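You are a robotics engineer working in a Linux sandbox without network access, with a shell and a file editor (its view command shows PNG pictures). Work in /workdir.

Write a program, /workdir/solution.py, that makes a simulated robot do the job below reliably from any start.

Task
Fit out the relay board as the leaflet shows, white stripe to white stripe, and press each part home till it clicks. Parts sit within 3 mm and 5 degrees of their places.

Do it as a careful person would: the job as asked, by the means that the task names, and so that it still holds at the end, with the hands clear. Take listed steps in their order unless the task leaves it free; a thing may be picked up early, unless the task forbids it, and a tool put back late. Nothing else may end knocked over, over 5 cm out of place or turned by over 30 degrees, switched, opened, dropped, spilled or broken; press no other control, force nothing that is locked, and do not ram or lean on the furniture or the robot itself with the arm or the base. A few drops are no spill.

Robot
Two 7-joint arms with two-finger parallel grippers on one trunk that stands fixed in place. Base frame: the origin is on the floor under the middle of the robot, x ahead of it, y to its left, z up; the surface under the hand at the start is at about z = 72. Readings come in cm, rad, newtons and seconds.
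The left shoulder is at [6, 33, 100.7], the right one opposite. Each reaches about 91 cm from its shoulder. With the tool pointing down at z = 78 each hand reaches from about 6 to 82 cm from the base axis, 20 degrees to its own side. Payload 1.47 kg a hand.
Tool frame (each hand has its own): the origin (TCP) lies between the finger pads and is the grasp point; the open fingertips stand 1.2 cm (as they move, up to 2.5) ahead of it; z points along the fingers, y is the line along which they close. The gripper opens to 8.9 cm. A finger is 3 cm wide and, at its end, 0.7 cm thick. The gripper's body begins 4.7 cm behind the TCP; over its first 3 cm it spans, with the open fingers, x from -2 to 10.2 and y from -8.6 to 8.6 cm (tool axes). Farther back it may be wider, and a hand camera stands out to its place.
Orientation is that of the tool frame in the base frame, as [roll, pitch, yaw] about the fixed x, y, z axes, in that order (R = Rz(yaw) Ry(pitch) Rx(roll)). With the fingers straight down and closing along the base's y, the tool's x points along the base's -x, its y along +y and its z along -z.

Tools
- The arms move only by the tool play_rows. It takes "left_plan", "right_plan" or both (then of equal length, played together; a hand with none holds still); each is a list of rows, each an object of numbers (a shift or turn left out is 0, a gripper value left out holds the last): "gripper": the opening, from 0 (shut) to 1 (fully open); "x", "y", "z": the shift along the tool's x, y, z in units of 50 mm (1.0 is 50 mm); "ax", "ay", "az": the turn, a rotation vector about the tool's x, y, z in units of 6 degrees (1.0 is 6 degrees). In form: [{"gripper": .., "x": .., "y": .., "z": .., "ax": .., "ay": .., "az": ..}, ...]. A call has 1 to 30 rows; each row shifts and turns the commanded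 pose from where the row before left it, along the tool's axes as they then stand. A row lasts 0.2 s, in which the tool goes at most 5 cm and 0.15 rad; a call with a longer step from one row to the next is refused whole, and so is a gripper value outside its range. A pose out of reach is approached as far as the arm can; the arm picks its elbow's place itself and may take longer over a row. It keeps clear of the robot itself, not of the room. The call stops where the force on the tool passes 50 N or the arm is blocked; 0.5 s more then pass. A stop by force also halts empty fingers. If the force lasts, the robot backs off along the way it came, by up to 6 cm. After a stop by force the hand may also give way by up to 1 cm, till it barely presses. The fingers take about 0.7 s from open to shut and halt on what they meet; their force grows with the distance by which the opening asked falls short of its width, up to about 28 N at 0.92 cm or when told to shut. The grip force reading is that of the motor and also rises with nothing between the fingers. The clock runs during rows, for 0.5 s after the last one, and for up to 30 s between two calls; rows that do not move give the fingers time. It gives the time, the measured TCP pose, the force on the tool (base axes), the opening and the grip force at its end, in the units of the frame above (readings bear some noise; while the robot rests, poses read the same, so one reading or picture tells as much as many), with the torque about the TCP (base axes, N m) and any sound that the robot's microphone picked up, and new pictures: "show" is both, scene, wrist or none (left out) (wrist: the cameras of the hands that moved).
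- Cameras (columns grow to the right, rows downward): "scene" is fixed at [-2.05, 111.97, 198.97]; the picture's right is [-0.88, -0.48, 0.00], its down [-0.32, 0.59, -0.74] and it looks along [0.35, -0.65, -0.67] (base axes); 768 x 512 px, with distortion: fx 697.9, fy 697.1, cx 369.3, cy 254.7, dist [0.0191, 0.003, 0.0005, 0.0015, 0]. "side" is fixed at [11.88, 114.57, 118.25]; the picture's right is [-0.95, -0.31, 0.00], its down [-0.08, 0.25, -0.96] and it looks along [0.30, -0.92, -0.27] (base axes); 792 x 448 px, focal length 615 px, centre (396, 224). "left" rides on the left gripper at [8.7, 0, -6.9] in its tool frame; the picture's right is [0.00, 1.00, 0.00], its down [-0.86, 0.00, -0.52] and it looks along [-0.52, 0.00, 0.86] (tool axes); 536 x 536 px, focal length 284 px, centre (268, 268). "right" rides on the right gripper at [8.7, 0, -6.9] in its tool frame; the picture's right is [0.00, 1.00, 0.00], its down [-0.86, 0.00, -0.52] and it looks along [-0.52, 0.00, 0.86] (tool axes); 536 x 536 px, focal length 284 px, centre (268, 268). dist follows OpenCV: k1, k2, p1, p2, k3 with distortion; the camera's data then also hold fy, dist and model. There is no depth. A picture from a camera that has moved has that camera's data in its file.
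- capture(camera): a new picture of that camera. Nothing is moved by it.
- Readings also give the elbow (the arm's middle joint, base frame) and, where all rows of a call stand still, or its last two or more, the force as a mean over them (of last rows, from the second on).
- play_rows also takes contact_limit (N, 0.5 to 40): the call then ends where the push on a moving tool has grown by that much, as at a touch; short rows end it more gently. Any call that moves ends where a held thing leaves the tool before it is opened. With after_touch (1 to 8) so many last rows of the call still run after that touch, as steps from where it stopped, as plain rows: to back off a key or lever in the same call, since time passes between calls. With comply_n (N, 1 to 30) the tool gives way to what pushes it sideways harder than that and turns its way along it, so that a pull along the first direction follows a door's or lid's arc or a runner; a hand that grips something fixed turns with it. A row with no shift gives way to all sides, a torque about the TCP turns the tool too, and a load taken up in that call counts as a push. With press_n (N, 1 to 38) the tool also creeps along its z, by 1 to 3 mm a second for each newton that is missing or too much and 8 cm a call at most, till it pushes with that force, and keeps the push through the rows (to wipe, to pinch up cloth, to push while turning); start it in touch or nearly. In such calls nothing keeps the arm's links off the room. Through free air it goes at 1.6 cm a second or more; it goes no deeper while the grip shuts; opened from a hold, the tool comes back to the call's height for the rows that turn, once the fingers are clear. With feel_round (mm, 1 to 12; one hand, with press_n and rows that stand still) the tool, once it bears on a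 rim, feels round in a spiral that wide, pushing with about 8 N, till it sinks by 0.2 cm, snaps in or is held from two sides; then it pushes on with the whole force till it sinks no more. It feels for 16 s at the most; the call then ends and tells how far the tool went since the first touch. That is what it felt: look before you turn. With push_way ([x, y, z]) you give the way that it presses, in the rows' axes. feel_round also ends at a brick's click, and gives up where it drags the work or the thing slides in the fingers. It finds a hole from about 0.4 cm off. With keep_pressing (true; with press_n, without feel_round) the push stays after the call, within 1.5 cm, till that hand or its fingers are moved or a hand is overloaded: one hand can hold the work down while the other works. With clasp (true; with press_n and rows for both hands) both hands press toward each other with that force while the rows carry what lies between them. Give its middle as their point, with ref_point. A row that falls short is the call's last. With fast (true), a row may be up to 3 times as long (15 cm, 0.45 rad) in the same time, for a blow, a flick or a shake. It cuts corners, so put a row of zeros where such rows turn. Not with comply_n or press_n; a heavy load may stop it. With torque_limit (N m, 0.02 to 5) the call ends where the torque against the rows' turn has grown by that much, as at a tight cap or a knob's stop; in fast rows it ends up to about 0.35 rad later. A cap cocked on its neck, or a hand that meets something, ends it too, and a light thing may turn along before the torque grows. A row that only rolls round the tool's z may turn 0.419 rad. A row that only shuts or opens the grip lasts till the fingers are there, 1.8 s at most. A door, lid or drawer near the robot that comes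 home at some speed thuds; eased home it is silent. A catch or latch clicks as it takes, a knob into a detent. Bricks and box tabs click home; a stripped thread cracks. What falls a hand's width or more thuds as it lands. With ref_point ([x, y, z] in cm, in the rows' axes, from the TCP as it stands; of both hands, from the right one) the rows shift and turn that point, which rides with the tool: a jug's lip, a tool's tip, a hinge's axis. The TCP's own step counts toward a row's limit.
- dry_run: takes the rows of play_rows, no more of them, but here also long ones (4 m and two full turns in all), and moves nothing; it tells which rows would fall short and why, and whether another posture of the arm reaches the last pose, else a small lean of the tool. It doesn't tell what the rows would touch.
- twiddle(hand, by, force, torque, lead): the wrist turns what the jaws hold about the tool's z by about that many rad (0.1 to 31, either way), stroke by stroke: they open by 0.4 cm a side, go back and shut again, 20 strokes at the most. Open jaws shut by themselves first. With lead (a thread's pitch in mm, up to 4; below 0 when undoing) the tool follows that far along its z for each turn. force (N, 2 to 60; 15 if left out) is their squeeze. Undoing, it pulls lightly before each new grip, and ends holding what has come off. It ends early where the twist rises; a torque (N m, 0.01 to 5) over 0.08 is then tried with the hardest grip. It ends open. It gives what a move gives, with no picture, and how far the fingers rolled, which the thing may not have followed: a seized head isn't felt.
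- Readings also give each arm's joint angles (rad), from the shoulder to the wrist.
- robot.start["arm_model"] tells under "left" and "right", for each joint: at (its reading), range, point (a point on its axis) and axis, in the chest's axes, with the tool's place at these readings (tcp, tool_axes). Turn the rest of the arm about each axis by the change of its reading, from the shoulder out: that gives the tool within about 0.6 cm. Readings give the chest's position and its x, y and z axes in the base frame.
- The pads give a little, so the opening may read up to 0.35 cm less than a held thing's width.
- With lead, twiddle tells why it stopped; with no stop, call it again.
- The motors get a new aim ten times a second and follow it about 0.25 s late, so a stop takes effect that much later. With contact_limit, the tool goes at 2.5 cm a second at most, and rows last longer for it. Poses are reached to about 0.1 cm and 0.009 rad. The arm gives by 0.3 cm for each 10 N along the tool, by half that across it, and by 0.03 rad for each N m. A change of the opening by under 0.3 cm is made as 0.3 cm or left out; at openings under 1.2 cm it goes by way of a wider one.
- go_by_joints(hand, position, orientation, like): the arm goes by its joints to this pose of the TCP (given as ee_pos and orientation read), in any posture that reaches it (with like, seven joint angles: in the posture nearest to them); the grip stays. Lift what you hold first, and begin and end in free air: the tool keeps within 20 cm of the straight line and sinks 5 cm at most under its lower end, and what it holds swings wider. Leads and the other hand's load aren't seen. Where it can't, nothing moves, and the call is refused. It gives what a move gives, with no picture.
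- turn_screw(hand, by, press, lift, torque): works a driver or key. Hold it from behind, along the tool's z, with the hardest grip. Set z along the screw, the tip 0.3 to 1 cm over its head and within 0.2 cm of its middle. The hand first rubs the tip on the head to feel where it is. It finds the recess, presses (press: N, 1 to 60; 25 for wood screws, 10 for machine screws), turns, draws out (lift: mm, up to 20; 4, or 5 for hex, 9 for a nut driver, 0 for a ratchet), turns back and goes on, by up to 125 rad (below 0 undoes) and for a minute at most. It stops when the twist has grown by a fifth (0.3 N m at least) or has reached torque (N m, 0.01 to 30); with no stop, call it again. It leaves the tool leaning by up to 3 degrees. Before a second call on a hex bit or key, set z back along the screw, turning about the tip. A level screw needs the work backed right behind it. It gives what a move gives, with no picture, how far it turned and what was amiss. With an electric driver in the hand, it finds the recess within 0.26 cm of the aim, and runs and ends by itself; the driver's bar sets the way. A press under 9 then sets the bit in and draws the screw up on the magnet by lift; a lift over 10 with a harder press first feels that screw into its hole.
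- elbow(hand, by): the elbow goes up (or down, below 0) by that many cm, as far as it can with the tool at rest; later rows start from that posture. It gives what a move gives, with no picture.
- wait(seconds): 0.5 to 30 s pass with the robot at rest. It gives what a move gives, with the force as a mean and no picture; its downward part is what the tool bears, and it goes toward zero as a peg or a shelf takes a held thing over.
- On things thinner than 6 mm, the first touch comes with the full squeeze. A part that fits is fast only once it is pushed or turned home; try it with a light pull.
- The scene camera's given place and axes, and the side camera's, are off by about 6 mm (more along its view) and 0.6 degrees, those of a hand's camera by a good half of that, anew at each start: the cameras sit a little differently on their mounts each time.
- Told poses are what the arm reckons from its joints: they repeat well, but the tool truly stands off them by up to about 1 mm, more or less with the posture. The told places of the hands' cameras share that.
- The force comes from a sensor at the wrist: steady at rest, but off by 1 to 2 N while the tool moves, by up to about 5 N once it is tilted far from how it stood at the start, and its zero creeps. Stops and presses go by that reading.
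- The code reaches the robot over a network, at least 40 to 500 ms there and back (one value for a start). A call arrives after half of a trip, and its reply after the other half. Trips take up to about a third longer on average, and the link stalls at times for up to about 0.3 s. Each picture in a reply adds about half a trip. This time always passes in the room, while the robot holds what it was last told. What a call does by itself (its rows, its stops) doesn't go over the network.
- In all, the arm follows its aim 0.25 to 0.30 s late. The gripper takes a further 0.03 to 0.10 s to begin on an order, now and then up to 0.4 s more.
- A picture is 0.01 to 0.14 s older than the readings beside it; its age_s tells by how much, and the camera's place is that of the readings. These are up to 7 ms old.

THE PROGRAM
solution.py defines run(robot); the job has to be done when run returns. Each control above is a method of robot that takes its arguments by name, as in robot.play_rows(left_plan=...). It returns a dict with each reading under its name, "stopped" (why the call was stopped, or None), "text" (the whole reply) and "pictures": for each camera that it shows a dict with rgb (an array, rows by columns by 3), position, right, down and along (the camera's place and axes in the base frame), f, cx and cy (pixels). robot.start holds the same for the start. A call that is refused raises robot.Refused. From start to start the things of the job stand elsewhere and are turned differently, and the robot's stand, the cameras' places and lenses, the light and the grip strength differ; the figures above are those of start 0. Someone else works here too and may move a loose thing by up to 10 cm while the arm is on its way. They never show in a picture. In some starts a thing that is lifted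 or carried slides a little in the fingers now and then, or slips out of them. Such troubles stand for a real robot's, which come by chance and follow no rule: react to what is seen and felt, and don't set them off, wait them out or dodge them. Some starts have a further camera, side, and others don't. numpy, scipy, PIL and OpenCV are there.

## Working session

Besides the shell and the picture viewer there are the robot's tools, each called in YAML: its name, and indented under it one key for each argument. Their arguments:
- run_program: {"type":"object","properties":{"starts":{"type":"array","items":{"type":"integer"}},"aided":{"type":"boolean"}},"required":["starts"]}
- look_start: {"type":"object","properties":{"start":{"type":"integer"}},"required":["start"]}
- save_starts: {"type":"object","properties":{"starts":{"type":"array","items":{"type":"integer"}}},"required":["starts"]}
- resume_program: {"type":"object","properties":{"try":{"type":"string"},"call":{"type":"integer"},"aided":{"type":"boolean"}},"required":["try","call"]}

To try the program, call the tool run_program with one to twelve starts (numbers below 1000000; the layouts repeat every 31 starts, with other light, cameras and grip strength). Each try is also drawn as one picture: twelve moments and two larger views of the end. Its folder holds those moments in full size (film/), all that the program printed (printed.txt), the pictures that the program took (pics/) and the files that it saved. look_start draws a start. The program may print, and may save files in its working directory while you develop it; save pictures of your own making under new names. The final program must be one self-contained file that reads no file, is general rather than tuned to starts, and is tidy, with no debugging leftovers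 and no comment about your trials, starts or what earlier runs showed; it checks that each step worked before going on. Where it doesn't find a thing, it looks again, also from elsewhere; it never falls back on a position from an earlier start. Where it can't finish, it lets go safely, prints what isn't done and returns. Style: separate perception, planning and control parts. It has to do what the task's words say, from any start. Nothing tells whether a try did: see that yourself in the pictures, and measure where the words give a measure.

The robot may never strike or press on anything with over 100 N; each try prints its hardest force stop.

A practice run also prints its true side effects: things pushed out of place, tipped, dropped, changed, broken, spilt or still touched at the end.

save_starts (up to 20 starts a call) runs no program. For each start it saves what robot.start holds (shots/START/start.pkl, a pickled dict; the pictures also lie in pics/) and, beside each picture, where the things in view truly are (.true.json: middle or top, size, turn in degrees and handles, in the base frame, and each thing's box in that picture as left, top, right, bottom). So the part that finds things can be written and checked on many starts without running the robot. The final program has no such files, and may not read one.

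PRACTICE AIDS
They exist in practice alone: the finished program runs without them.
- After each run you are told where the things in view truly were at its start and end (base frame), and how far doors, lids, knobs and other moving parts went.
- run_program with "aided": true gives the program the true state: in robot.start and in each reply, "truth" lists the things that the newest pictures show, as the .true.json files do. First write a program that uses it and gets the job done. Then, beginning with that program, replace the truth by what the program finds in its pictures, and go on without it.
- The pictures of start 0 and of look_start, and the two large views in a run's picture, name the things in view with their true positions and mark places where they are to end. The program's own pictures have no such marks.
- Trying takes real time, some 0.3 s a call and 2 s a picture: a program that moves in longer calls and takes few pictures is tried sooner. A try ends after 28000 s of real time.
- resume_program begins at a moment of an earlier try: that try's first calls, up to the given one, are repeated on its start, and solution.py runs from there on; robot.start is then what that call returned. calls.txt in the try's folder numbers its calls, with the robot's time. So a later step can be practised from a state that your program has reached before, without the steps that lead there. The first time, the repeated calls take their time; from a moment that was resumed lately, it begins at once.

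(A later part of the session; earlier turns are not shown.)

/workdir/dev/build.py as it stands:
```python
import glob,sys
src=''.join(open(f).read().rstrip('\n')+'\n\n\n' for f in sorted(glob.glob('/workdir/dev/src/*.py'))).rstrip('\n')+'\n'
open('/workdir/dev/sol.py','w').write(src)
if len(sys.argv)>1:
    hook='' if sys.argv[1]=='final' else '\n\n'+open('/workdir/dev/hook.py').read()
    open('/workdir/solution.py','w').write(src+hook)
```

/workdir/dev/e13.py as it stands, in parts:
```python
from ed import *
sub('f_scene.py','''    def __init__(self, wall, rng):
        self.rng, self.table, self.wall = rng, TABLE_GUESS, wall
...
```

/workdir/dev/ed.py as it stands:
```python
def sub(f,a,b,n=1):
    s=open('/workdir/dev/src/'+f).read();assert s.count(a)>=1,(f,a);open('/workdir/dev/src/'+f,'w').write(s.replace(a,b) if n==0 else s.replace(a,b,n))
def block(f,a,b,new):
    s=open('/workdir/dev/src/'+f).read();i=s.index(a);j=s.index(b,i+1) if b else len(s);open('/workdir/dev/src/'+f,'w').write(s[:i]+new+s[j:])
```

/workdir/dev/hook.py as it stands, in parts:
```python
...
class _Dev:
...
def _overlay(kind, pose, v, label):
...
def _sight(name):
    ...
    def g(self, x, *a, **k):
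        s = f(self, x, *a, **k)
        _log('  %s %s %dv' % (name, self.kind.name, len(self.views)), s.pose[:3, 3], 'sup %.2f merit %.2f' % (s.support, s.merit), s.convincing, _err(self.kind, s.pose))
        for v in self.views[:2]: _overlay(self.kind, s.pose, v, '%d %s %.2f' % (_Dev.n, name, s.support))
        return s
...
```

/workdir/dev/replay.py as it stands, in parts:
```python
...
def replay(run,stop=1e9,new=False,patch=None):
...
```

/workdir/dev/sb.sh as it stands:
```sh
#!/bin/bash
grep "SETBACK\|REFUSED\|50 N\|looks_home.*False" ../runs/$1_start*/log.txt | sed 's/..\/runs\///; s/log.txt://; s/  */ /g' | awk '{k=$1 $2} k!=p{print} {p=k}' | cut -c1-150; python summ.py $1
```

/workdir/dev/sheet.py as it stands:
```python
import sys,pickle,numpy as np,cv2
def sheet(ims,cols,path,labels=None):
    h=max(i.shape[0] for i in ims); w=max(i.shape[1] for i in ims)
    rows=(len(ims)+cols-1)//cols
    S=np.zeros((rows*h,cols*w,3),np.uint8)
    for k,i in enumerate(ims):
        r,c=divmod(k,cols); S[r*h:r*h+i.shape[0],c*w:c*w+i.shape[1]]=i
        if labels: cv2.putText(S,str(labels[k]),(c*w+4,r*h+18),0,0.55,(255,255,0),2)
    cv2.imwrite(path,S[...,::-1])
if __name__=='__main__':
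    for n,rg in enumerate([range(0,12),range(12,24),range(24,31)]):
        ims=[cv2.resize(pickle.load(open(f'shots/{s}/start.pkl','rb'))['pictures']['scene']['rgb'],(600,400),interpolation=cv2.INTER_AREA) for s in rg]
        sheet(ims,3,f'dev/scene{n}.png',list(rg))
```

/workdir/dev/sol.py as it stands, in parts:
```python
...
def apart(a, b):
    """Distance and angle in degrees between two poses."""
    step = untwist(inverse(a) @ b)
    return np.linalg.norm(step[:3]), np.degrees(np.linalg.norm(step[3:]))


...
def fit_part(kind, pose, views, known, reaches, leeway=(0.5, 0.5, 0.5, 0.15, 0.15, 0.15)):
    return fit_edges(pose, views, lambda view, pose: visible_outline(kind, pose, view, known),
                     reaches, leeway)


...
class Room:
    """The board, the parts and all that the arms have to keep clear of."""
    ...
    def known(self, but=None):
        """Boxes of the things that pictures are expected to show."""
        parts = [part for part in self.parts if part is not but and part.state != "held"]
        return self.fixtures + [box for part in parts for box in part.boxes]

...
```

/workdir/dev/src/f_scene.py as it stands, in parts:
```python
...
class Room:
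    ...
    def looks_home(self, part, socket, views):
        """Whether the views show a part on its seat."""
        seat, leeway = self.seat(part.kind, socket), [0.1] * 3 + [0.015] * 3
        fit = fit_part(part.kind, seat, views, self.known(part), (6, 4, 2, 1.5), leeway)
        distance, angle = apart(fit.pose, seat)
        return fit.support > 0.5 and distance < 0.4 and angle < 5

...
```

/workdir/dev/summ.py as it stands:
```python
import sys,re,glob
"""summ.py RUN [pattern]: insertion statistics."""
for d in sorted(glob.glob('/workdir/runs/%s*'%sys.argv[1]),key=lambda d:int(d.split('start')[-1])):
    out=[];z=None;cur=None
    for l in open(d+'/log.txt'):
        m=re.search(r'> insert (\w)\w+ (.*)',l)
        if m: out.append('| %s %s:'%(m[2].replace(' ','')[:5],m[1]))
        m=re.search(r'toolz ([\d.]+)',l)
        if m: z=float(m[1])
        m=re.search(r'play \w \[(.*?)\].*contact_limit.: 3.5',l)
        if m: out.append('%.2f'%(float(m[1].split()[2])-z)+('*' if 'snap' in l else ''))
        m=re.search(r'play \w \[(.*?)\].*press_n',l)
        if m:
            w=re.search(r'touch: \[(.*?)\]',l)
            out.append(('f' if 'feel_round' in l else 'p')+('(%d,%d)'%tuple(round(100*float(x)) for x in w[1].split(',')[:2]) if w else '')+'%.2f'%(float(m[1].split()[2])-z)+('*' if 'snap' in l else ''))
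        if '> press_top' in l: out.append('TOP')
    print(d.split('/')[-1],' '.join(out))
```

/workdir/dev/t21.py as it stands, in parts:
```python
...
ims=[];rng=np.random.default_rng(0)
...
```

run_program:
  starts: [83,66,80,62,63,65]
  aided: true

```text
start 83: the program ran to its end; ended at 613 s after 294 calls; force stops 0; side effects: none; picture: runs/023_start83/film.png
truly, at the start (base frame, cm): red relay middle [72.4, -20.7, 73.8], turned -93.0 degrees; blue relay middle [51.4, 1.9, 73.4], turned 78.0 degrees; blue relay middle [48.2, -9.3, 73.4], turned 53.0 degrees; blue relay middle [52.8, -15.7, 73.4], turned 163.0 degrees; terminal block middle [73.2, 14.3, 72.7], turned 110.0 degrees; yellow fuse middle [51.4, 7.5, 72.5], turned -169.0 degrees; large capacitor middle [72.0, -43.2, 73.5], turned 119.0 degrees; left parts holder middle [63.0, 15.5, 72.8], turned -90.0 degrees; right parts holder middle [63.0, -29.5, 72.8], turned -90.0 degrees; new coil middle [61.5, 37.5, 74.5], turned -65.0 degrees
truly, at the end (base frame, cm): red relay middle [69.5, 1.1, 75.5], turned -90.0 degrees; blue relay middle [69.5, -15.0, 75.5], turned -90.0 degrees; blue relay middle [69.5, -9.7, 75.5], turned -91.0 degrees; blue relay middle [69.5, -4.2, 75.5], turned -90.0 degrees; terminal block middle [62.9, -0.2, 75.2], turned -90.0 degrees; yellow fuse middle [62.9, -7.0, 75.2], turned -90.0 degrees; large capacitor middle [62.9, -13.8, 76.1], turned -90.0 degrees; new coil middle [61.5, 37.5, 74.5], turned -65.0 degrees; right parts holder middle [63.0, -29.5, 72.8], turned -90.0 degrees; left parts holder middle [63.0, 15.5, 72.8], turned -90.0 degrees
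COIL 3: the blue relay has moved
All parts are pressed home.

start 66: the program ran to its end; ended at 593 s after 281 calls; force stops 0; side effects: none; picture: runs/023_start66/film.png
truly, at the start (base frame, cm): red relay middle [52.6, -14.9, 73.7], turned 179.0 degrees; blue relay middle [37.9, 13.0, 73.4], turned -174.0 degrees; blue relay middle [43.8, 1.8, 73.4], turned 37.0 degrees; blue relay middle [72.4, -21.8, 73.4], turned -10.0 degrees; terminal block middle [52.6, 34.0, 72.7], turned 137.0 degrees; yellow fuse middle [73.6, 26.5, 72.5], turned 14.0 degrees; large capacitor middle [52.8, -40.7, 73.5], turned -34.0 degrees; left parts holder middle [58.0, 20.5, 72.8], turned -90.0 degrees; right parts holder middle [58.0, -24.5, 72.8], turned -90.0 degrees; new coil middle [56.5, 42.5, 74.5], turned -65.0 degrees
truly, at the end (base frame, cm): red relay middle [64.5, 6.1, 75.5], turned -90.0 degrees; blue relay middle [64.5, -10.1, 75.5], turned -90.0 degrees; blue relay middle [64.5, 0.7, 75.5], turned -90.0 degrees; blue relay middle [64.5, -4.6, 75.5], turned -90.0 degrees; terminal block middle [57.9, 4.8, 75.2], turned -90.0 degrees; yellow fuse middle [57.9, -1.9, 75.2], turned -90.0 degrees; large capacitor middle [57.9, -8.8, 76.1], turned -89.0 degrees; new coil middle [56.5, 42.5, 74.5], turned -65.0 degrees; right parts holder middle [58.0, -24.5, 72.8], turned -90.0 degrees; left parts holder middle [58.0, 20.5, 72.8], turned -90.0 degrees; star knob middle [56.2, 65.0, 80.3], turned -90.0 degrees
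All parts are pressed home.

start 80: the program ran to its end; ended at 675 s after 285 calls; force stops 0; side effects: none; picture: runs/023_start80/film.png
truly, at the start (base frame, cm): red relay middle [59.8, -15.3, 73.8], turned -123.0 degrees; blue relay middle [40.1, 11.7, 73.4], turned 132.0 degrees; blue relay middle [46.5, 4.5, 73.4], turned -175.0 degrees; blue relay middle [62.9, -35.6, 73.4], turned 154.0 degrees; terminal block middle [48.0, -5.7, 72.7], turned -145.0 degrees; yellow fuse middle [60.4, 10.6, 73.0], turned -177.0 degrees; large capacitor middle [46.2, -25.5, 73.5], turned -53.0 degrees; right parts holder middle [58.0, -24.5, 72.8], turned -90.0 degrees; left parts holder middle [58.0, 20.5, 72.8], turned -90.0 degrees; new coil middle [56.5, 42.5, 74.5], turned -65.0 degrees
truly, at the end (base frame, cm): red relay middle [64.5, 6.1, 75.5], turned -90.0 degrees; blue relay middle [64.5, -10.1, 75.5], turned -90.0 degrees; blue relay middle [64.5, 0.7, 75.5], turned -90.0 degrees; blue relay middle [64.5, -4.6, 75.5], turned -90.0 degrees; terminal block middle [57.9, 4.8, 75.2], turned -90.0 degrees; yellow fuse middle [57.9, -2.0, 75.2], turned 90.0 degrees; large capacitor middle [57.9, -8.8, 76.1], turned -90.0 degrees; new coil middle [56.5, 42.5, 74.5], turned -65.0 degrees; right parts holder middle [58.0, -24.5, 72.8], turned -90.0 degrees; left parts holder middle [58.0, 20.5, 72.8], turned -90.0 degrees
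24 V IN: the terminal block has moved
All parts are pressed home.

start 62: the program ran to its end; ended at 587 s after 279 calls; force stops 0; side effects: none; picture: runs/023_start62/film.png
truly, at the start (base frame, cm): red relay middle [63.4, -36.6, 73.4], turned -24.0 degrees; blue relay middle [51.3, 32.4, 73.4], turned 69.0 degrees; blue relay middle [42.6, 10.5, 73.4], turned -76.0 degrees; blue relay middle [43.8, -24.5, 73.4], turned -148.0 degrees; terminal block middle [51.6, 17.5, 72.7], turned -21.0 degrees; yellow fuse middle [46.9, 5.2, 72.5], turned -64.0 degrees; large capacitor middle [75.1, -30.3, 73.5], turned -149.0 degrees; left parts holder middle [63.0, 20.5, 72.8], turned -90.0 degrees; leaflet middle [87.8, -2.3, 85.3], turned -92.0 degrees; new coil middle [61.5, 42.5, 74.5], turned -65.0 degrees; right parts holder middle [63.0, -24.5, 72.8], turned -90.0 degrees
truly, at the end (base frame, cm): red relay middle [69.6, 6.1, 75.5], turned -90.0 degrees; blue relay middle [69.5, -10.1, 75.5], turned -90.0 degrees; blue relay middle [69.5, 0.7, 75.5], turned -90.0 degrees; blue relay middle [69.5, -4.7, 75.5], turned -89.0 degrees; terminal block middle [62.9, 4.8, 75.2], turned -90.0 degrees; yellow fuse middle [62.9, -2.0, 75.2], turned 90.0 degrees; large capacitor middle [62.9, -8.8, 76.1], turned -90.0 degrees; new coil middle [61.5, 42.5, 74.5], turned -65.0 degrees; right parts holder middle [63.0, -24.5, 72.8], turned -90.0 degrees; left parts holder middle [63.0, 20.5, 72.8], turned -90.0 degrees; star knob middle [61.2, 65.0, 80.3], turned -90.0 degrees
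All parts are pressed home.

start 63: the program ran to its end; ended at 797 s after 347 calls; force stops 0; side effects: none; picture: runs/023_start63/film.png
truly, at the start (base frame, cm): red relay middle [68.9, -17.9, 73.4], turned -8.0 degrees; blue relay middle [65.2, 11.3, 73.9], turned 90.0 degrees; blue relay middle [70.2, 13.1, 73.5], turned 82.0 degrees; blue relay middle [63.8, -38.3, 73.4], turned 52.0 degrees; terminal block middle [45.9, -2.4, 72.7], turned 65.0 degrees; yellow fuse middle [70.6, 2.8, 72.8], turned 121.0 degrees; large capacitor middle [61.4, -17.3, 73.5], turned -84.0 degrees; right parts holder middle [58.0, -24.5, 72.8], turned -90.0 degrees; left parts holder middle [58.0, 20.5, 72.8], turned -90.0 degrees; new coil middle [56.5, 42.5, 74.5], turned -65.0 degrees
truly, at the end (base frame, cm): red relay middle [64.5, 6.1, 75.5], turned -90.0 degrees; blue relay middle [64.5, -4.7, 75.5], turned -90.0 degrees; blue relay middle [64.5, -10.1, 75.5], turned -90.0 degrees; blue relay middle [64.4, 0.8, 75.6], turned -90.0 degrees; terminal block middle [57.9, 4.8, 75.2], turned -90.0 degrees; yellow fuse middle [57.9, -2.0, 75.2], turned 90.0 degrees; large capacitor middle [57.9, -8.8, 76.1], turned -90.0 degrees; new coil middle [56.5, 42.5, 74.5], turned -65.0 degrees; right parts holder middle [58.0, -24.5, 72.8], turned -90.0 degrees; left parts holder middle [58.0, 20.5, 72.8], turned -90.0 degrees
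COIL 1: the fingers missed the blue relay
All parts are pressed home.

start 65: the program ran to its end; ended at 779 s after 351 calls; force stops 0; side effects: none; picture: runs/023_start65/film.png
truly, at the start (base frame, cm): red relay middle [69.1, -22.0, 73.4], turned -85.0 degrees; blue relay middle [48.5, 2.3, 73.4], turned 161.0 degrees; blue relay middle [37.0, 19.3, 73.4], turned 126.0 degrees; blue relay middle [48.8, -10.3, 73.4], turned 148.0 degrees; terminal block middle [53.3, 11.6, 73.1], turned -79.0 degrees; yellow fuse middle [71.2, -7.7, 72.5], turned 166.0 degrees; large capacitor middle [63.6, -17.0, 73.5], turned -98.0 degrees; left parts holder middle [58.0, 20.5, 72.8], turned -90.0 degrees; right parts holder middle [58.0, -24.5, 72.8], turned -90.0 degrees; new coil middle [56.5, 42.5, 74.5], turned -65.0 degrees
truly, at the end (base frame, cm): red relay middle [64.5, 6.1, 75.5], turned -90.0 degrees; blue relay middle [64.5, -4.6, 75.5], turned -90.0 degrees; blue relay middle [64.5, -10.0, 75.5], turned -90.0 degrees; blue relay middle [64.5, 0.7, 75.5], turned -90.0 degrees; terminal block middle [57.9, 4.8, 75.2], turned -90.0 degrees; yellow fuse middle [57.9, -2.0, 75.2], turned 90.0 degrees; large capacitor middle [57.9, -8.8, 76.1], turned -90.0 degrees; new coil middle [56.5, 42.5, 74.5], turned -65.0 degrees; right parts holder middle [58.0, -24.5, 72.8], turned -90.0 degrees; left parts holder middle [58.0, 20.5, 72.8], turned -90.0 degrees; star knob middle [56.2, 65.0, 80.3], turned -90.0 degrees; coil clamp middle [61.5, 65.0, 79.9], turned -90.0 degrees
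MAIN: the fingers missed the red relay
MAIN: the red relay isn't where it was
FUSE: the fuse doesn't look home
All parts are pressed home.
```

```bash
cd /workdir/dev; ./sb.sh 023; cat t23.py; cat lg.sh; cat pics.py
```

```text
023_start63/ 80 190.6 < SETBACK pick the fingers missed the blue relay
023_start65/ 47 122.8 < SETBACK pick the fingers missed the red relay
023_start65/ 53 132.1 < SETBACK inspect the red relay isn't where it was
023_start65/336 743.7 looks_home FUSE False
023_start80/172 416.4 < SETBACK pick the terminal block has moved
023_start83/143 305.2 < SETBACK pick the blue relay has moved
023_start62 | MAIN l: 0.72 f(2,-1)-0.02* | COIL1 l: 0.70 f(2,1)-0.08* | COIL2 r: 0.72 f(-2,3)-0.08* | COIL3 r: 0.80 f(2,-11)-0.03* | 24VIN l: 1.13 f(-12,4)0.12* | FUSE l: 1.02 f(7,0)-0.01* | 4700u l: 0.97 f(0,-4)0.02*
023_start63 | MAIN l: 0.72 f(4,-1)-0.01* | COIL1 l: 0.70 f(-20,10)0.03* | COIL2 r: 0.71 f(-1,10)-0.06* | COIL3 r: 0.75 f(2,0)0.02* | 24VIN l: 0.11 f(-11,-2)-0.06* | FUSE l: 0.98 f(10,-1)0.06* | 4700u r: 1.03 f(6,1)0.09*
023_start65 | MAIN l: 0.92 f(7,-12)0.00* | COIL1 r: 0.82 f(1,3)0.05* | COIL2 r: 0.86 f(3,-4)0.11* | COIL3 r: 0.83 f(2,0)0.05* | 24VIN l: 0.13 f(3,-7)-0.04* | FUSE l: 0.94 f(-2,-5)-0.15* | 4700u l: 0.93 f(3,-6)-0.01* TOP p-0.45 p-0.47
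023_start66 | MAIN l: 0.78 f(2,3)0.01* | COIL1 r: 0.69 f(2,6)-0.09* | COIL2 l: 0.84 f(-19,2)0.11* | COIL3 r: 0.76 f(3,-8)0.01* | 24VIN r: 0.11 f(-5,-10)-0.02* | FUSE r: 0.91 f(6,-2)0.01* | 4700u l: 0.96 f(0,-5)0.09*
023_start80 | MAIN l: 0.86 f(2,-1)0.09* | COIL1 l: 0.74 f(5,2)-0.02* | COIL2 l: 0.84 f(11,-4)0.11* | COIL3 r: 1.16 f(-1,-7)0.16* | 24VIN l: 0.13 f(-16,3)-0.02* | FUSE r: 1.00 f(6,7)-0.03* | 4700u l: 0.88 f(-1,-2)-0.03*
023_start83 | MAIN l: 0.70 f(-5,-15)0.15 p-0.13* | COIL1 r: 1.12 f(4,-7)0.00* | COIL2 r: 0.80 f(-1,-2)0.05* | COIL3 r: 0.82 f(1,9)0.09* | 24VIN r: 0.19 f(-15,-8)0.02* | FUSE l: 1.02 f(10,3)0.08* | 4700u l: 0.85 f(4,-4)-0.05*
import pickle,glob,numpy as np,sol as m,cv2
np.set_printoptions(precision=1,suppress=True,linewidth=200)
tot=0;hi=0
for d in sorted(glob.glob('../runs/02[0-2]*/calls.pkl')):
    C=[c for c in pickle.load(open(d,'rb')) if not isinstance(c[2],str)];st=C[0][2];arms={h:m.Arm(1 if h=='left' else -1,st['chest position']) for h in m.HANDS};last=st
    for i,(n,k,r) in enumerate(C[1:]):
        if n=='capture': continue
        if n=='go_by_joints':
            h=k['hand']
            if last[h+'_gripper_force']>8 and .5<last[h+'_width']<4.5:
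                p=arms[h].tool(np.linspace(last[h+'_joint angles'],r[h+'_joint angles'],40))[:,:3,3]
                if p[:,2].max()>97: print(d[8:19],i+1,h[0],p[0],p[-1],'%.0f'%p[:,2].max(),np.array(last[h+'_joint angles']),np.array(r[h+'_joint angles']))
        last=r
#!/bin/bash
# lg.sh RUN FROM TO : compact log
awk -v a=$2 -v b=$3 '$1>=a && $1<=b' /workdir/runs/$1/log.txt | sed 's/  */ /g; s/stopped in row [0-9]* ([a-z]* hand)//; s/cpu [0-9.]*//; s/; the command.*//' | cut -c1-175
import sys,glob,cv2,pickle,functools,numpy as np
sys.path.insert(0,'/workdir/dev')
from sheet import sheet
"""pics.py RUN:call[:x,y,r] ..."""
@functools.cache
def calls(r): return [c for c in pickle.load(open('/workdir/runs/%s/calls.pkl'%r,'rb')) if not isinstance(c[2],str)]
ims=[];lab=[]
for a in sys.argv[1:]:
    p=a.split(':');im=cv2.imdecode(list(calls(p[0])[int(p[1])][2]['pictures'].values())[0]['rgb'],1)
    if len(p)>2:
        x,y,r=map(int,p[2].split(','));im=im[max(0,y-r):y+r,max(0,x-r):x+r]
    im=cv2.resize(im,(400,400),interpolation=cv2.INTER_CUBIC);ims.append((255*(im/255.)**.75).astype(np.uint8));lab.append(p[0][4:]+':'+p[1])
sheet(ims,min(3,len(ims)),'/workdir/dev/a.png',lab)
```

```bash
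cd /workdir/dev; ./lg.sh 023_start65 38 56; echo; ./lg.sh 023_start65 326 351; echo; ./lg.sh 023_start63 70 84; sed -i "s#02\[0-2\]#023#" t23.py; python t23.py
```

```text
 38 104.0 . go_b r [ 69.06 -22.26 82.48] F [ 0. -0. 0.] w 8.88 dq 0.01 
 40 107.3 . go_b r [ 69.38 -22.21 82.47] F [ 0. -0. 0.] w 8.88 dq 0.03 
 41 107.3 near red relay 2v [ 69.24 -22.41 73.37] sup 0.80 merit 2.46 True err [ 0.09 0.14 -0.02] dyaw -1 tilt 90.5 (true 90)
 41 107.3 anyhow red relay 2v [ 69.24 -22.41 73.37] sup 0.80 merit 2.48 True err [ 0.09 0.14 -0.02] dyaw -1 tilt 90.5 (true 90)
 41 107.3 near capacitor 2v [ 63.14 -16.94 73.66] sup 0.73 merit 1.36 True err [ 0.08 -0.02 0.15] dyaw 90 tilt 89.5 (true 90)
 41 107.3 < inspect 
 42 111.1 . play r [ 69.27 -22.24 82.49] F [-0. -0. 0.] w 3.96 
 43 116.6 . go_b r [ 69.21 -20.85 80.71] F [ 0. -0. 0.] w 3.96 dq 0.02 
 45 120.1 . play r [ 69.09 -20.76 74.74] F [ 0. -0. -0.] w 3.96 {'contact_limit': 6} 
 46 121.5 . play r [ 69.08 -20.76 74.73] F [ 0. -0. 0.] w 0.0 
 47 122.8 . play r [ 69.08 -20.76 74.73] F [ 1. -0. 0.] w 4.0 
 47 122.8 < SETBACK pick the fingers missed the red relay
 47 122.8 < SETBACK attempt the fingers missed the red relay
 47 122.8 > recover
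 48 124.0 . play r [ 69.08 -20.78 80.74] F [ 0. -0. -0.] w 4.0 
 48 124.0 < recover 
 48 124.0 > attempt red relay MAIN
 48 124.0 > pick red relay@[ 69.24 -22.39 73.36] 
 48 124.0 > inspect red relay@[ 69.24 -22.39 73.36] right
 49 125.9 . play r [ 69.1 -20.77 80.72] F [ 0. -0. 0.] w 8.83 
 50 128.8 . go_b r [ 69.04 -22.37 82.36] F [ 0. -0. 0.] w 8.83 dq 0.01 
 52 132.1 . go_b r [ 69.24 -22.17 82.35] F [ 0. -0. 0.] w 8.83 dq 0.00 
 53 132.1 near red relay 2v [ 68.91 -22.61 74.13] sup 0.01 merit -1.41 False err [0.83 5.74 0.7 ] dyaw -2 tilt 86.9 (true 90)
 53 132.1 anyhow red relay 2v [ 65.24 -23.31 74.5 ] sup 0.11 merit -0.35 False err [-2.57 4.46 1.62] dyaw 104 tilt 160.0 (true 90)
 53 132.1 near capacitor 2v [ 63.17 -16.87 73.56] sup 0.70 merit 1.34 True err [0.12 0.06 0.05] dyaw 90 tilt 89.7 (true 90)
 53 132.1 anyhow red relay 2v [ 68.19 -28.29 73.38] sup 0.62 merit 2.01 True err [ 0.12 0.06 -0.02] dyaw -1 tilt 90.1 (true 90)
 53 132.1 < SETBACK inspect the red relay isn't where it was
 53 132.1 < SETBACK pick the red relay isn't where it was
 53 132.1 < SETBACK attempt the red relay isn't where it was
 53 132.1 > recover
 53 132.1 < recover 
 53 132.1 > attempt red relay MAIN
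 53 132.1 > pick red relay@[ 68.19 -28.29 73.38] 
 53 132.1 > inspect red relay@[ 68.19 -28.29 73.38] right
 54 137.2 . go_b r [ 67.98 -28.19 82.31] F [ 0. -0. 0.] w 8.83 dq 0.00 
 56 140.4 . go_b r [ 68.34 -28.13 82.35] F [ 0. -1. 0.] w 8.83 dq 0.04 

326 717.6 . play l [58.01 -8.9 85.68] F [-0. 0. 1.] w 8.88 
327 722.3 . go_b l [61.38 1.14 92.39] F [-0. 0. 1.] w 8.88 dq 0.04 
329 727.4 . go_b l [59.32 2.38 86.29] F [0. 0. 1.] w 8.88 dq 0.01 
331 730.8 . go_b l [35.99 33.05 97.95] F [0. 0. 1.] w 8.88 dq 0.00 
332 732.2 . play r [ 35.97 -33.01 98.03] F [ 1. -1. -0.] w 8.88 
333 738.6 . go_b r [61.38 -4.94 92.33] F [ 0. -1. 0.] w 8.88 dq 0.04 
335 743.7 . go_b r [59.27 -6.28 86.32] F [ 0. -1. -0.] w 8.88 dq 0.00 
336 743.7 looks_home MAIN True
336 743.7 looks_home COIL 1 True
336 743.7 looks_home COIL 2 True
336 743.7 looks_home COIL 3 True
336 743.7 looks_home 24 V IN True
336 743.7 looks_home FUSE False
336 743.7 looks_home 4700 uF True
336 743.7 < check_board 
336 743.7 > fit fuse FUSE
336 743.7 > recover
336 743.7 < recover 
336 743.7 > attempt fuse FUSE
336 743.7 > inspect fuse@[57.86 -1.97 75.76] left
337 747.8 . play r [59.28 -6.31 92.33] F [ 0. -1. -0.] w 8.88 {'contact_limit': 10} 
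338 750.6 . go_b r [ 35.94 -33.07 97.99] F [ 0. -1. -0.] w 8.88 dq 0.00 
339 753.1 . go_b l [57.87 -2.23 84.72] F [0. 0. 1.] w 8.88 dq 0.01 
341 756.3 . go_b l [57.67 -1.88 84.72] F [-0. -0. 1.] w 8.88 dq 0.01 
342 756.3 near fuse 2v [57.8 -2.07 75.81] sup 0.83 merit 1.96 True err [-0.1 -0.06 0.06] dyaw 90 tilt 0.4 (true 1)
342 756.3 anyhow fuse 2v [57.8 -2.07 75.81] sup 0.83 merit 1.96 True err [-0.1 -0.06 0.06] dyaw 90 tilt 0.4 (true 1)
342 756.3 < inspect 
342 756.3 > press_top fuse@[57.8 -2.07 75.81] FUSE 
343 758.9 . play l [57.66 -1.9 84.72] F [ 0. -0. 1.] w 0.0 
344 761.9 . go_b l [57.85 -1.91 85.29] F [-0. 0. 1.] w 0.0 dq 0.02 
345 767.3 . play l [57.92 -1.95 79.29] F [ 0. -0. 1.] w 0.0 {'contact_limit': 4} : the force on the tool changed by as much as was asked; the 
346 770.1 . play l [57.96 -1.92 79.26] F [-3. 2. 22.] w 0.0 {'press_n': 22} 
347 771.1 . go_b l [57.93 -1.92 79.29] F [0. 0. 1.] w 0.0 dq 0.00 
348 773.9 . play l [58.05 -1.92 79.24] F [-3. 2. 32.] w 0.0 {'press_n': 32} 
349 774.9 . go_b l [57.99 -1.91 79.29] F [-1. 0. 2.] w 0.0 dq 0.00 
350 776.2 . play l [57.86 -1.9 85.27] F [ 0. -0. 2.] w 0.0 
350 776.2 < press_top 
350 776.2 < attempt 
350 776.2 < fit 
350 776.2 > finish
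350 776.2 > recover
350 776.2 < recover 
351 779.3 . go_b l [36.07 32.94 98.02] F [0. 0. 1.] w 0.0 dq 0.01 
351 779.3 < finish 

 70 171.1 . go_b l [69.93 12.8 82.55] F [0. 0. 1.] w 8.83 dq 0.04 
 72 174.4 . go_b l [70.27 12.76 82.62] F [0. 0. 0.] w 8.83 dq 0.02 
 73 174.4 near blue relay 2v [70.02 12.63 73.53] sup 0.78 merit 2.37 True err [-0.11 0.07 -0.06] dyaw 179 tilt 80.0 (true 80)
 73 174.4 anyhow blue relay 2v [70.02 12.63 73.53] sup 0.78 merit 2.35 True err [-0.11 0.07 -0.06] dyaw 179 tilt 80.0 (true 80)
 73 174.4 near blue relay 2v [65.17 11.81 73.74] sup 0.70 merit 2.29 True err [-0.11 -0.01 -0.01] dyaw 8 tilt 106.3 (true 106)
 73 174.4 < inspect 
 74 177.9 . play l [70.25 12.74 82.6 ] F [0. 0. 0.] w 3.97 
 75 181.2 . go_b l [66.48 14.88 93.64] F [-0. 0. 0.] w 3.97 dq 0.02 
 76 184.3 . go_b l [70.4 14.95 80.73] F [0. 0. 0.] w 3.97 dq 0.02 
 78 187.8 . play l [70.23 14.46 74.75] F [0. 0. 0.] w 3.97 {'contact_limit': 6} 
 79 189.2 . play l [70.22 14.46 74.74] F [0. 0. 0.] w 0.0 
 80 190.6 . play l [70.22 14.46 74.75] F [0. 0. 0.] w 4.0 
 80 190.6 < SETBACK pick the fingers missed the blue relay
 80 190.6 < SETBACK attempt the fingers missed the blue relay
 80 190.6 > recover
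 81 191.9 . play l [70.33 14.96 80.79] F [0. 0. 1.] w 4.0 
 81 191.9 < recover 
 81 191.9 > attempt blue relay COIL 1
 81 191.9 > pick blue relay@[ 64.05 -37.77 73.37] 
 81 191.9 > inspect blue relay@[ 64.05 -37.77 73.37] right
 82 195.3 . go_b l [35.98 33.04 97.97] F [0. 0. 0.] w 4.0 dq 0.00 
 83 196.6 . play r [ 35.97 -32.98 97.98] F [ 0. 0. -0.] w 8.87 
 84 202.4 . go_b r [ 64.12 -38.01 82.34] F [-0. 0. -1.] w 8.87 dq 0.01 
```

```bash
cd /workdir/dev; cat > t25.py <<'EOF'
from replay import *
import numpy as np,cv2
np.set_printoptions(precision=2,suppress=True)
def patch(m):
    f=m.Room.looks_home
    def g(self,part,socket,views):
        if len(views)>1:
            seat=self.seat(part.kind,socket)
            for reaches in ((6,4,2,1.5),(3,2,1.5),(2,1.5)):
                fit=m.fit_part(part.kind,seat,views,self.known(part),reaches,[0.1]*3+[0.015]*3)
                print(socket,reaches,'sup %.2f'%fit.support,(fit.pose-seat)[:3,3],'%.1f'%m.apart(fit.pose,seat)[1])
                if socket=='FUSE':
                    for v in views: m._overlay(part.kind,fit.pose,v,'%.2f'%fit.support)
            if socket=='FUSE': cv2.imwrite('/workdir/dev/a.png',np.vstack([np.hstack(m._Dev.ims[-9:][i:i+3]) for i in (0,3,6)])[...,::-1])
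        return f(self,part,socket,views)
    m.Room.looks_home=g
replay('023_start65',337,new=True,patch=patch)
EOF
python t25.py; cat t21.py
```

```text
MAIN: the fingers missed the red relay
MAIN: the red relay isn't where it was
MAIN (6, 4, 2, 1.5) sup 0.61 [ 0.08 -0.02  0.11] 2.0
MAIN (3, 2, 1.5) sup 0.66 [ 0.03 -0.02  0.11] 0.9
MAIN (2, 1.5) sup 0.63 [ 0.03 -0.05  0.03] 0.8
COIL 1 (6, 4, 2, 1.5) sup 0.62 [0.01 0.04 0.13] 0.8
COIL 1 (3, 2, 1.5) sup 0.62 [-0.    0.04  0.14] 0.7
COIL 1 (2, 1.5) sup 0.58 [-0.01 -0.01  0.11] 0.6
COIL 2 (6, 4, 2, 1.5) sup 0.70 [-0.02  0.1   0.17] 0.7
COIL 2 (3, 2, 1.5) sup 0.71 [-0.02  0.11  0.18] 0.5
COIL 2 (2, 1.5) sup 0.64 [-0.02  0.06  0.14] 1.3
COIL 3 (6, 4, 2, 1.5) sup 0.74 [0.02 0.13 0.16] 2.3
COIL 3 (3, 2, 1.5) sup 0.70 [0.02 0.11 0.13] 2.2
COIL 3 (2, 1.5) sup 0.65 [0.02 0.07 0.12] 1.0
24 V IN (6, 4, 2, 1.5) sup 0.57 [0.01 0.02 0.11] 0.4
24 V IN (3, 2, 1.5) sup 0.58 [-0.04 -0.03  0.02] 0.9
24 V IN (2, 1.5) sup 0.59 [-0.05 -0.03  0.03] 0.6
FUSE (6, 4, 2, 1.5) sup 0.47 [-0.01  0.05  0.05] 0.8
FUSE (3, 2, 1.5) sup 0.54 [0.02 0.02 0.12] 0.5
FUSE (2, 1.5) sup 0.56 [0.02 0.01 0.13] 0.4
FUSE: the fuse doesn't look home
4700 uF (6, 4, 2, 1.5) sup 0.68 [0.08 0.03 0.02] 0.9
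4700 uF (3, 2, 1.5) sup 0.68 [0.08 0.03 0.02] 0.9
4700 uF (2, 1.5) sup 0.63 [0.06 0.04 0.06] 1.0
from ld import *
ims=[];rng=np.random.default_rng(0)
for L in loads('load','021_start25'):
    if L['n']==333:
        k,e=L['kind'],L['expected'];p=m.Finder(k,e[:3,3],L['views'],L['known'],L['table'],rng).pinched(e,L['tool'])
        for v in L['views']: ims+=[over(k,L['result'],v,'old',S=300),over(k,p,v,'new',S=300)]
S=[]
for L in loads('home'):
    k=L['kind'];seat=L['board']@m.shift(*m.SOCKETS[L['socket']],k.top)
    f=m.fit_part(k,seat,L['views'],L['known'],(6,4,2,1.5),[.1]*3+[.015]*3);d,a=m.apart(f.pose,seat);S.append((f.support,d,a))
    if f.support<.6 or d>.28 or a>3.5:
        print(L['run'],L['n'],k.name,np.array(S[-1]),(f.pose-seat)[:3,3],'seat err',m.carry(seat,np.array([0,0,-.55]))-L['truth']['centre'])
        if f.support<.5 or d>.4 or a>5: ims+=[over(k,seat,L['views'][0],'seat',S=300),over(k,f.pose,L['views'][0],'fit',S=300)]
print(len(S));save(ims,4)
```

```bash
cd /workdir/dev; cat > e14.py <<'EOF'
from ed import *
sub('f_scene.py','''        fit = fit_part(part.kind, seat, views, self.known(part), (6, 4, 2, 1.5), leeway)
''','''        fit = max((fit_part(part.kind, seat, views, self.known(part), reaches, leeway)
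                   for reaches in ((6, 4, 2, 1.5), (3, 2, 1.5))), key=lambda each: each.support)
''')
EOF
python e14.py; python build.py dev; python -c "import sol"; du -sh /workdir/runs; df -h /workdir | tail -1
```

```text
3.9G	/workdir/runs
/dev/vda        252G  6.9G   75G   9% /
```

run_program:
  starts: [1067,2068,3069,4070,5071,6072,7073,8074]
  aided: true

```text
start 1067: the program ran to its end; ended at 863 s after 354 calls; force stops 0; side effects: none; picture: runs/024_start1067/film.png
truly, at the start (base frame, cm): red relay middle [43.6, -28.2, 73.4], turned 71.0 degrees; blue relay middle [67.6, 17.7, 73.4], turned 76.0 degrees; blue relay middle [44.7, 21.9, 73.4], turned -31.0 degrees; blue relay middle [69.6, -34.1, 73.4], turned -130.0 degrees; terminal block middle [40.6, 7.4, 72.7], turned -77.0 degrees; yellow fuse middle [74.0, 2.6, 72.5], turned -126.0 degrees; large capacitor middle [47.0, -7.4, 73.5], turned -107.0 degrees; right parts holder middle [58.0, -34.5, 72.8], turned -90.0 degrees; left parts holder middle [58.0, 10.5, 72.8], turned -90.0 degrees; new coil middle [56.5, 32.5, 74.5], turned -65.0 degrees
truly, at the end (base frame, cm): red relay middle [64.5, -3.9, 75.5], turned -90.0 degrees; blue relay middle [64.5, -14.6, 75.5], turned -90.0 degrees; blue relay middle [64.5, -20.0, 75.5], turned -90.0 degrees; blue relay middle [64.5, -9.3, 75.5], turned -90.0 degrees; terminal block middle [57.9, -5.2, 75.2], turned -89.0 degrees; yellow fuse middle [57.9, -12.0, 75.2], turned 90.0 degrees; large capacitor middle [57.9, -18.8, 76.1], turned -90.0 degrees; new coil middle [56.5, 32.5, 74.5], turned -65.0 degrees; right parts holder middle [58.0, -34.5, 72.8], turned -90.0 degrees; left parts holder middle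 [58.0, 10.5, 72.8], turned -90.0 degrees
MAIN: the red relay slipped out of the right hand
All parts are pressed home.

start 2068: the program ran to its end; ended at 700 s after 312 calls; force stops 0; side effects: none; picture: runs/024_start2068/film.png
truly, at the start (base frame, cm): red relay middle [49.6, -26.6, 73.4], turned 155.0 degrees; blue relay middle [51.7, 8.7, 73.4], turned 131.0 degrees; blue relay middle [67.6, 28.7, 73.4], turned -169.0 degrees; blue relay middle [51.6, -13.4, 73.4], turned -45.0 degrees; terminal block middle [72.9, 7.8, 72.7], turned -151.0 degrees; yellow fuse middle [53.4, -6.8, 72.5], turned -95.0 degrees; large capacitor middle [74.2, -22.5, 73.5], turned 114.0 degrees; right parts holder middle [63.0, -29.5, 72.8], turned -90.0 degrees; left parts holder middle [63.0, 15.5, 72.8], turned -90.0 degrees; new coil middle [61.5, 37.5, 74.5], turned -65.0 degrees; leaflet middle [89.6, -3.8, 85.3], turned -91.0 degrees
truly, at the end (base frame, cm): red relay middle [69.5, 1.1, 75.5], turned -90.0 degrees; blue relay middle [69.5, -15.0, 75.5], turned -90.0 degrees; blue relay middle [69.5, -9.7, 75.5], turned -90.0 degrees; blue relay middle [69.5, -4.2, 75.5], turned -90.0 degrees; terminal block middle [62.9, -0.2, 75.2], turned -90.0 degrees; yellow fuse middle [62.9, -7.0, 75.2], turned 90.0 degrees; large capacitor middle [62.9, -13.8, 76.1], turned -91.0 degrees; new coil middle [61.5, 37.5, 74.5], turned -65.0 degrees; right parts holder middle [63.0, -29.5, 72.8], turned -90.0 degrees; left parts holder middle [63.0, 15.5, 72.8], turned -90.0 degrees
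FUSE: the fingers missed the fuse
FUSE: the fuse isn't where it was
All parts are pressed home.

start 3069: the program ran to its end; ended at 775 s after 341 calls; force stops 0; side effects: none; picture: runs/024_start3069/film.png
truly, at the start (base frame, cm): red relay middle [63.4, -36.7, 73.4], turned -24.0 degrees; blue relay middle [51.3, 32.4, 73.4], turned 69.0 degrees; blue relay middle [42.6, 10.5, 73.4], turned -76.0 degrees; blue relay middle [43.7, -24.5, 73.4], turned -148.0 degrees; terminal block middle [51.6, 17.5, 72.7], turned -21.0 degrees; yellow fuse middle [46.9, 5.1, 72.5], turned -64.0 degrees; large capacitor middle [75.1, -30.3, 73.5], turned -149.0 degrees; left parts holder middle [63.0, 20.5, 72.8], turned -90.0 degrees; right parts holder middle [63.0, -24.5, 72.8], turned -90.0 degrees; new coil middle [61.5, 42.5, 74.5], turned -65.0 degrees
truly, at the end (base frame, cm): red relay middle [69.5, 6.1, 75.5], turned -90.0 degrees; blue relay middle [69.5, -10.1, 75.5], turned -90.0 degrees; blue relay middle [69.5, 0.7, 75.5], turned -90.0 degrees; blue relay middle [69.5, -4.7, 75.5], turned -90.0 degrees; terminal block middle [62.9, 4.8, 75.2], turned -89.0 degrees; yellow fuse middle [62.9, -2.0, 75.2], turned -90.0 degrees; large capacitor middle [62.9, -8.8, 76.2], turned -90.0 degrees; new coil middle [61.5, 42.5, 74.5], turned -65.0 degrees; right parts holder middle [63.0, -24.5, 72.8], turned -90.0 degrees; left parts holder middle [63.0, 20.5, 72.8], turned -90.0 degrees
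4700 uF: the capacitor slipped out of the right hand
4700 uF: the capacitor slipped out of the left hand
24 V IN: the terminal block doesn't look home
All parts are pressed home.

start 4070: the program ran to its end; ended at 593 s after 285 calls; force stops 0; side effects: none; picture: runs/024_start4070/film.png
truly, at the start (base frame, cm): red relay middle [71.4, -38.6, 73.4], turned -158.0 degrees; blue relay middle [47.5, 11.1, 73.4], turned -121.0 degrees; blue relay middle [46.2, 32.5, 73.4], turned 109.0 degrees; blue relay middle [52.5, -3.5, 73.4], turned -168.0 degrees; terminal block middle [49.5, 2.2, 72.7], turned 172.0 degrees; yellow fuse middle [66.4, 10.6, 73.0], turned 179.0 degrees; large capacitor middle [70.3, -14.9, 73.9], turned -177.0 degrees; left parts holder middle [63.0, 20.5, 72.8], turned -90.0 degrees; right parts holder middle [63.0, -24.5, 72.8], turned -90.0 degrees; new coil middle [61.5, 42.5, 74.5], turned -65.0 degrees
truly, at the end (base frame, cm): red relay middle [69.4, 6.1, 75.5], turned -90.0 degrees; blue relay middle [69.5, -4.7, 75.5], turned -90.0 degrees; blue relay middle [69.5, -10.0, 75.5], turned -90.0 degrees; blue relay middle [69.5, 0.7, 75.5], turned -90.0 degrees; terminal block middle [62.9, 4.8, 75.2], turned -90.0 degrees; yellow fuse middle [62.9, -1.9, 75.2], turned -90.0 degrees; large capacitor middle [62.9, -8.8, 76.1], turned -90.0 degrees; new coil middle [61.5, 42.5, 74.5], turned -65.0 degrees; right parts holder middle [63.0, -24.5, 72.8], turned -90.0 degrees; left parts holder middle [63.0, 20.5, 72.8], turned -90.0 degrees
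All parts are pressed home.

start 5071: the program ran to its end; ended at 643 s after 279 calls; force stops 0; side effects: none; picture: runs/024_start5071/film.png
truly, at the start (base frame, cm): red relay middle [59.8, -15.3, 73.8], turned -123.0 degrees; blue relay middle [40.1, 11.7, 73.4], turned 132.0 degrees; blue relay middle [46.5, 4.5, 73.4], turned -175.0 degrees; blue relay middle [62.9, -35.6, 73.4], turned 154.0 degrees; terminal block middle [48.0, -5.7, 72.7], turned -145.0 degrees; yellow fuse middle [60.4, 10.6, 73.0], turned -177.0 degrees; large capacitor middle [46.2, -25.5, 73.5], turned -53.0 degrees; left parts holder middle [58.0, 20.5, 72.8], turned -90.0 degrees; right parts holder middle [58.0, -24.5, 72.8], turned -90.0 degrees; leaflet middle [82.5, 2.4, 85.3], turned -89.0 degrees; new coil middle [56.5, 42.5, 74.5], turned -65.0 degrees
truly, at the end (base frame, cm): red relay middle [64.5, 6.1, 75.5], turned -90.0 degrees; blue relay middle [64.4, -10.1, 75.5], turned -90.0 degrees; blue relay middle [64.4, 0.8, 75.5], turned -90.0 degrees; blue relay middle [64.5, -4.7, 75.5], turned -90.0 degrees; terminal block middle [57.9, 4.8, 75.2], turned -89.0 degrees; yellow fuse middle [57.9, -2.0, 75.2], turned 90.0 degrees; large capacitor middle [57.9, -8.8, 76.1], turned -90.0 degrees; new coil middle [56.5, 42.5, 74.5], turned -65.0 degrees; right parts holder middle [58.0, -24.5, 72.8], turned -90.0 degrees; left parts holder middle [58.0, 20.5, 72.8], turned -90.0 degrees; star knob middle [56.2, 65.0, 80.3], turned -90.0 degrees; coil clamp middle [61.5, 65.0, 79.9], turned -90.0 degrees
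All parts are pressed home.

start 6072: the program ran to its end; ended at 736 s after 303 calls; force stops 0; side effects: none; picture: runs/024_start6072/film.png
truly, at the start (base frame, cm): red relay middle [59.6, -37.6, 73.4], turned 37.0 degrees; blue relay middle [69.4, 22.1, 73.4], turned -93.0 degrees; blue relay middle [52.3, 7.3, 73.6], turned -179.0 degrees; blue relay middle [45.6, 5.8, 73.4], turned 92.0 degrees; terminal block middle [58.1, 12.1, 73.0], turned 59.0 degrees; yellow fuse middle [68.4, 15.1, 72.5], turned 119.0 degrees; large capacitor middle [49.2, -10.0, 73.5], turned -79.0 degrees; star knob middle [56.2, 65.0, 80.3], turned -90.0 degrees; coil clamp middle [61.5, 65.0, 79.9], turned -90.0 degrees; star knob middle [66.8, 65.0, 80.3], turned -90.0 degrees; burnt coil middle [61.5, 65.0, 76.1], turned -90.0 degrees; right parts holder middle [58.0, -24.5, 72.8], turned -90.0 degrees; new coil middle [56.5, 42.5, 74.5], turned -65.0 degrees; scrap tray middle [58.5, 88.5, 73.5], turned -90.0 degrees; leaflet middle [83.3, 65.0, 85.3], turned -90.0 degrees
truly, at the end (base frame, cm): red relay middle [64.5, 6.1, 75.5], turned -90.0 degrees; blue relay middle [64.5, 0.8, 75.5], turned -90.0 degrees; blue relay middle [64.5, -10.0, 75.5], turned -90.0 degrees; blue relay middle [64.5, -4.7, 75.5], turned -90.0 degrees; terminal block middle [57.9, 4.8, 75.2], turned -90.0 degrees; yellow fuse middle [57.9, -2.0, 75.2], turned 90.0 degrees; large capacitor middle [57.9, -8.8, 76.1], turned -90.0 degrees; new coil middle [56.5, 42.5, 74.5], turned -65.0 degrees; right parts holder middle [58.0, -24.5, 72.8], turned -90.0 degrees; left parts holder middle [58.0, 20.5, 72.8], turned -90.0 degrees; star knob middle [56.2, 65.0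, 80.3], turned -90.0 degrees; coil clamp middle [61.5, 65.0, 79.9], turned -90.0 degrees
24 V IN: the fingers missed the terminal block
All parts are pressed home.

start 7073: the program ran to its end; ended at 687 s after 282 calls; force stops 0; side effects: none; picture: runs/024_start7073/film.png
truly, at the start (base frame, cm): red relay middle [75.0, -20.5, 73.4], turned -175.0 degrees; blue relay middle [74.5, 24.1, 73.4], turned 59.0 degrees; blue relay middle [50.9, 10.7, 73.4], turned -117.0 degrees; blue relay middle [51.4, -31.7, 73.4], turned 113.0 degrees; terminal block middle [51.0, 4.4, 72.7], turned 160.0 degrees; yellow fuse middle [52.0, -10.9, 72.5], turned 45.0 degrees; large capacitor middle [41.1, -14.2, 73.5], turned 84.0 degrees; left parts holder middle [63.0, 20.5, 72.8], turned -90.0 degrees; new coil middle [61.5, 42.5, 74.5], turned -65.0 degrees; right parts holder middle [63.0, -24.5, 72.8], turned -90.0 degrees; leaflet middle [89.8, 1.0, 85.3], turned -88.0 degrees
truly, at the end (base frame, cm): red relay middle [69.5, 6.1, 75.5], turned -90.0 degrees; blue relay middle [69.5, 0.7, 75.5], turned -90.0 degrees; blue relay middle [69.5, -4.6, 75.5], turned -90.0 degrees; blue relay middle [69.5, -10.1, 75.5], turned -91.0 degrees; terminal block middle [62.9, 4.8, 75.2], turned -90.0 degrees; yellow fuse middle [62.9, -2.0, 75.2], turned -90.0 degrees; large capacitor middle [62.9, -8.8, 76.1], turned -91.0 degrees; new coil middle [61.5, 42.5, 74.5], turned -65.0 degrees; right parts holder middle [63.0, -24.5, 72.8], turned -90.0 degrees; left parts holder middle [63.0, 20.5, 72.8], turned -90.0 degrees
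All parts are pressed home.

start 8074: the program ran to its end; ended at 626 s after 287 calls; force stops 0; side effects: none; picture: runs/024_start8074/film.png
truly, at the start (base frame, cm): red relay middle [72.3, -36.9, 73.4], turned 171.0 degrees; blue relay middle [45.9, 25.9, 73.4], turned -124.0 degrees; blue relay middle [70.8, 9.7, 73.4], turned -72.0 degrees; blue relay middle [73.6, -29.8, 73.4], turned -164.0 degrees; terminal block middle [43.3, 9.4, 72.7], turned 104.0 degrees; yellow fuse middle [59.9, 26.1, 72.5], turned -2.0 degrees; large capacitor middle [41.8, -12.8, 73.5], turned -173.0 degrees; left parts holder middle [58.0, 15.5, 72.8], turned -90.0 degrees; right parts holder middle [58.0, -29.5, 72.8], turned -90.0 degrees; new coil middle [56.5, 37.5, 74.5], turned -65.0 degrees
truly, at the end (base frame, cm): red relay middle [64.5, 1.1, 75.5], turned -90.0 degrees; blue relay middle [64.5, -15.1, 75.5], turned -90.0 degrees; blue relay middle [64.5, -4.3, 75.5], turned -90.0 degrees; blue relay middle [64.4, -9.6, 75.6], turned -90.0 degrees; terminal block middle [57.9, -0.2, 75.2], turned -90.0 degrees; yellow fuse middle [57.9, -7.0, 75.2], turned 90.0 degrees; large capacitor middle [57.9, -13.8, 76.1], turned -90.0 degrees; new coil middle [56.5, 37.5, 74.5], turned -65.0 degrees; right parts holder middle [58.0, -29.5, 72.8], turned -90.0 degrees; left parts holder middle [58.0, 15.5, 72.8], turned -90.0 degrees; star knob middle [56.2, 60.0, 80.3], turned -90.0 degrees; coil clamp middle [61.5, 60.0, 79.9], turned -90.0 degrees; burnt coil middle [61.5, 60.0, 76.1], turned -90.0 degrees; star knob middle [66.8, 60.0, 80.3], turned -90.0 degrees
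MAIN: the red relay isn't where it was
All parts are pressed home.
```

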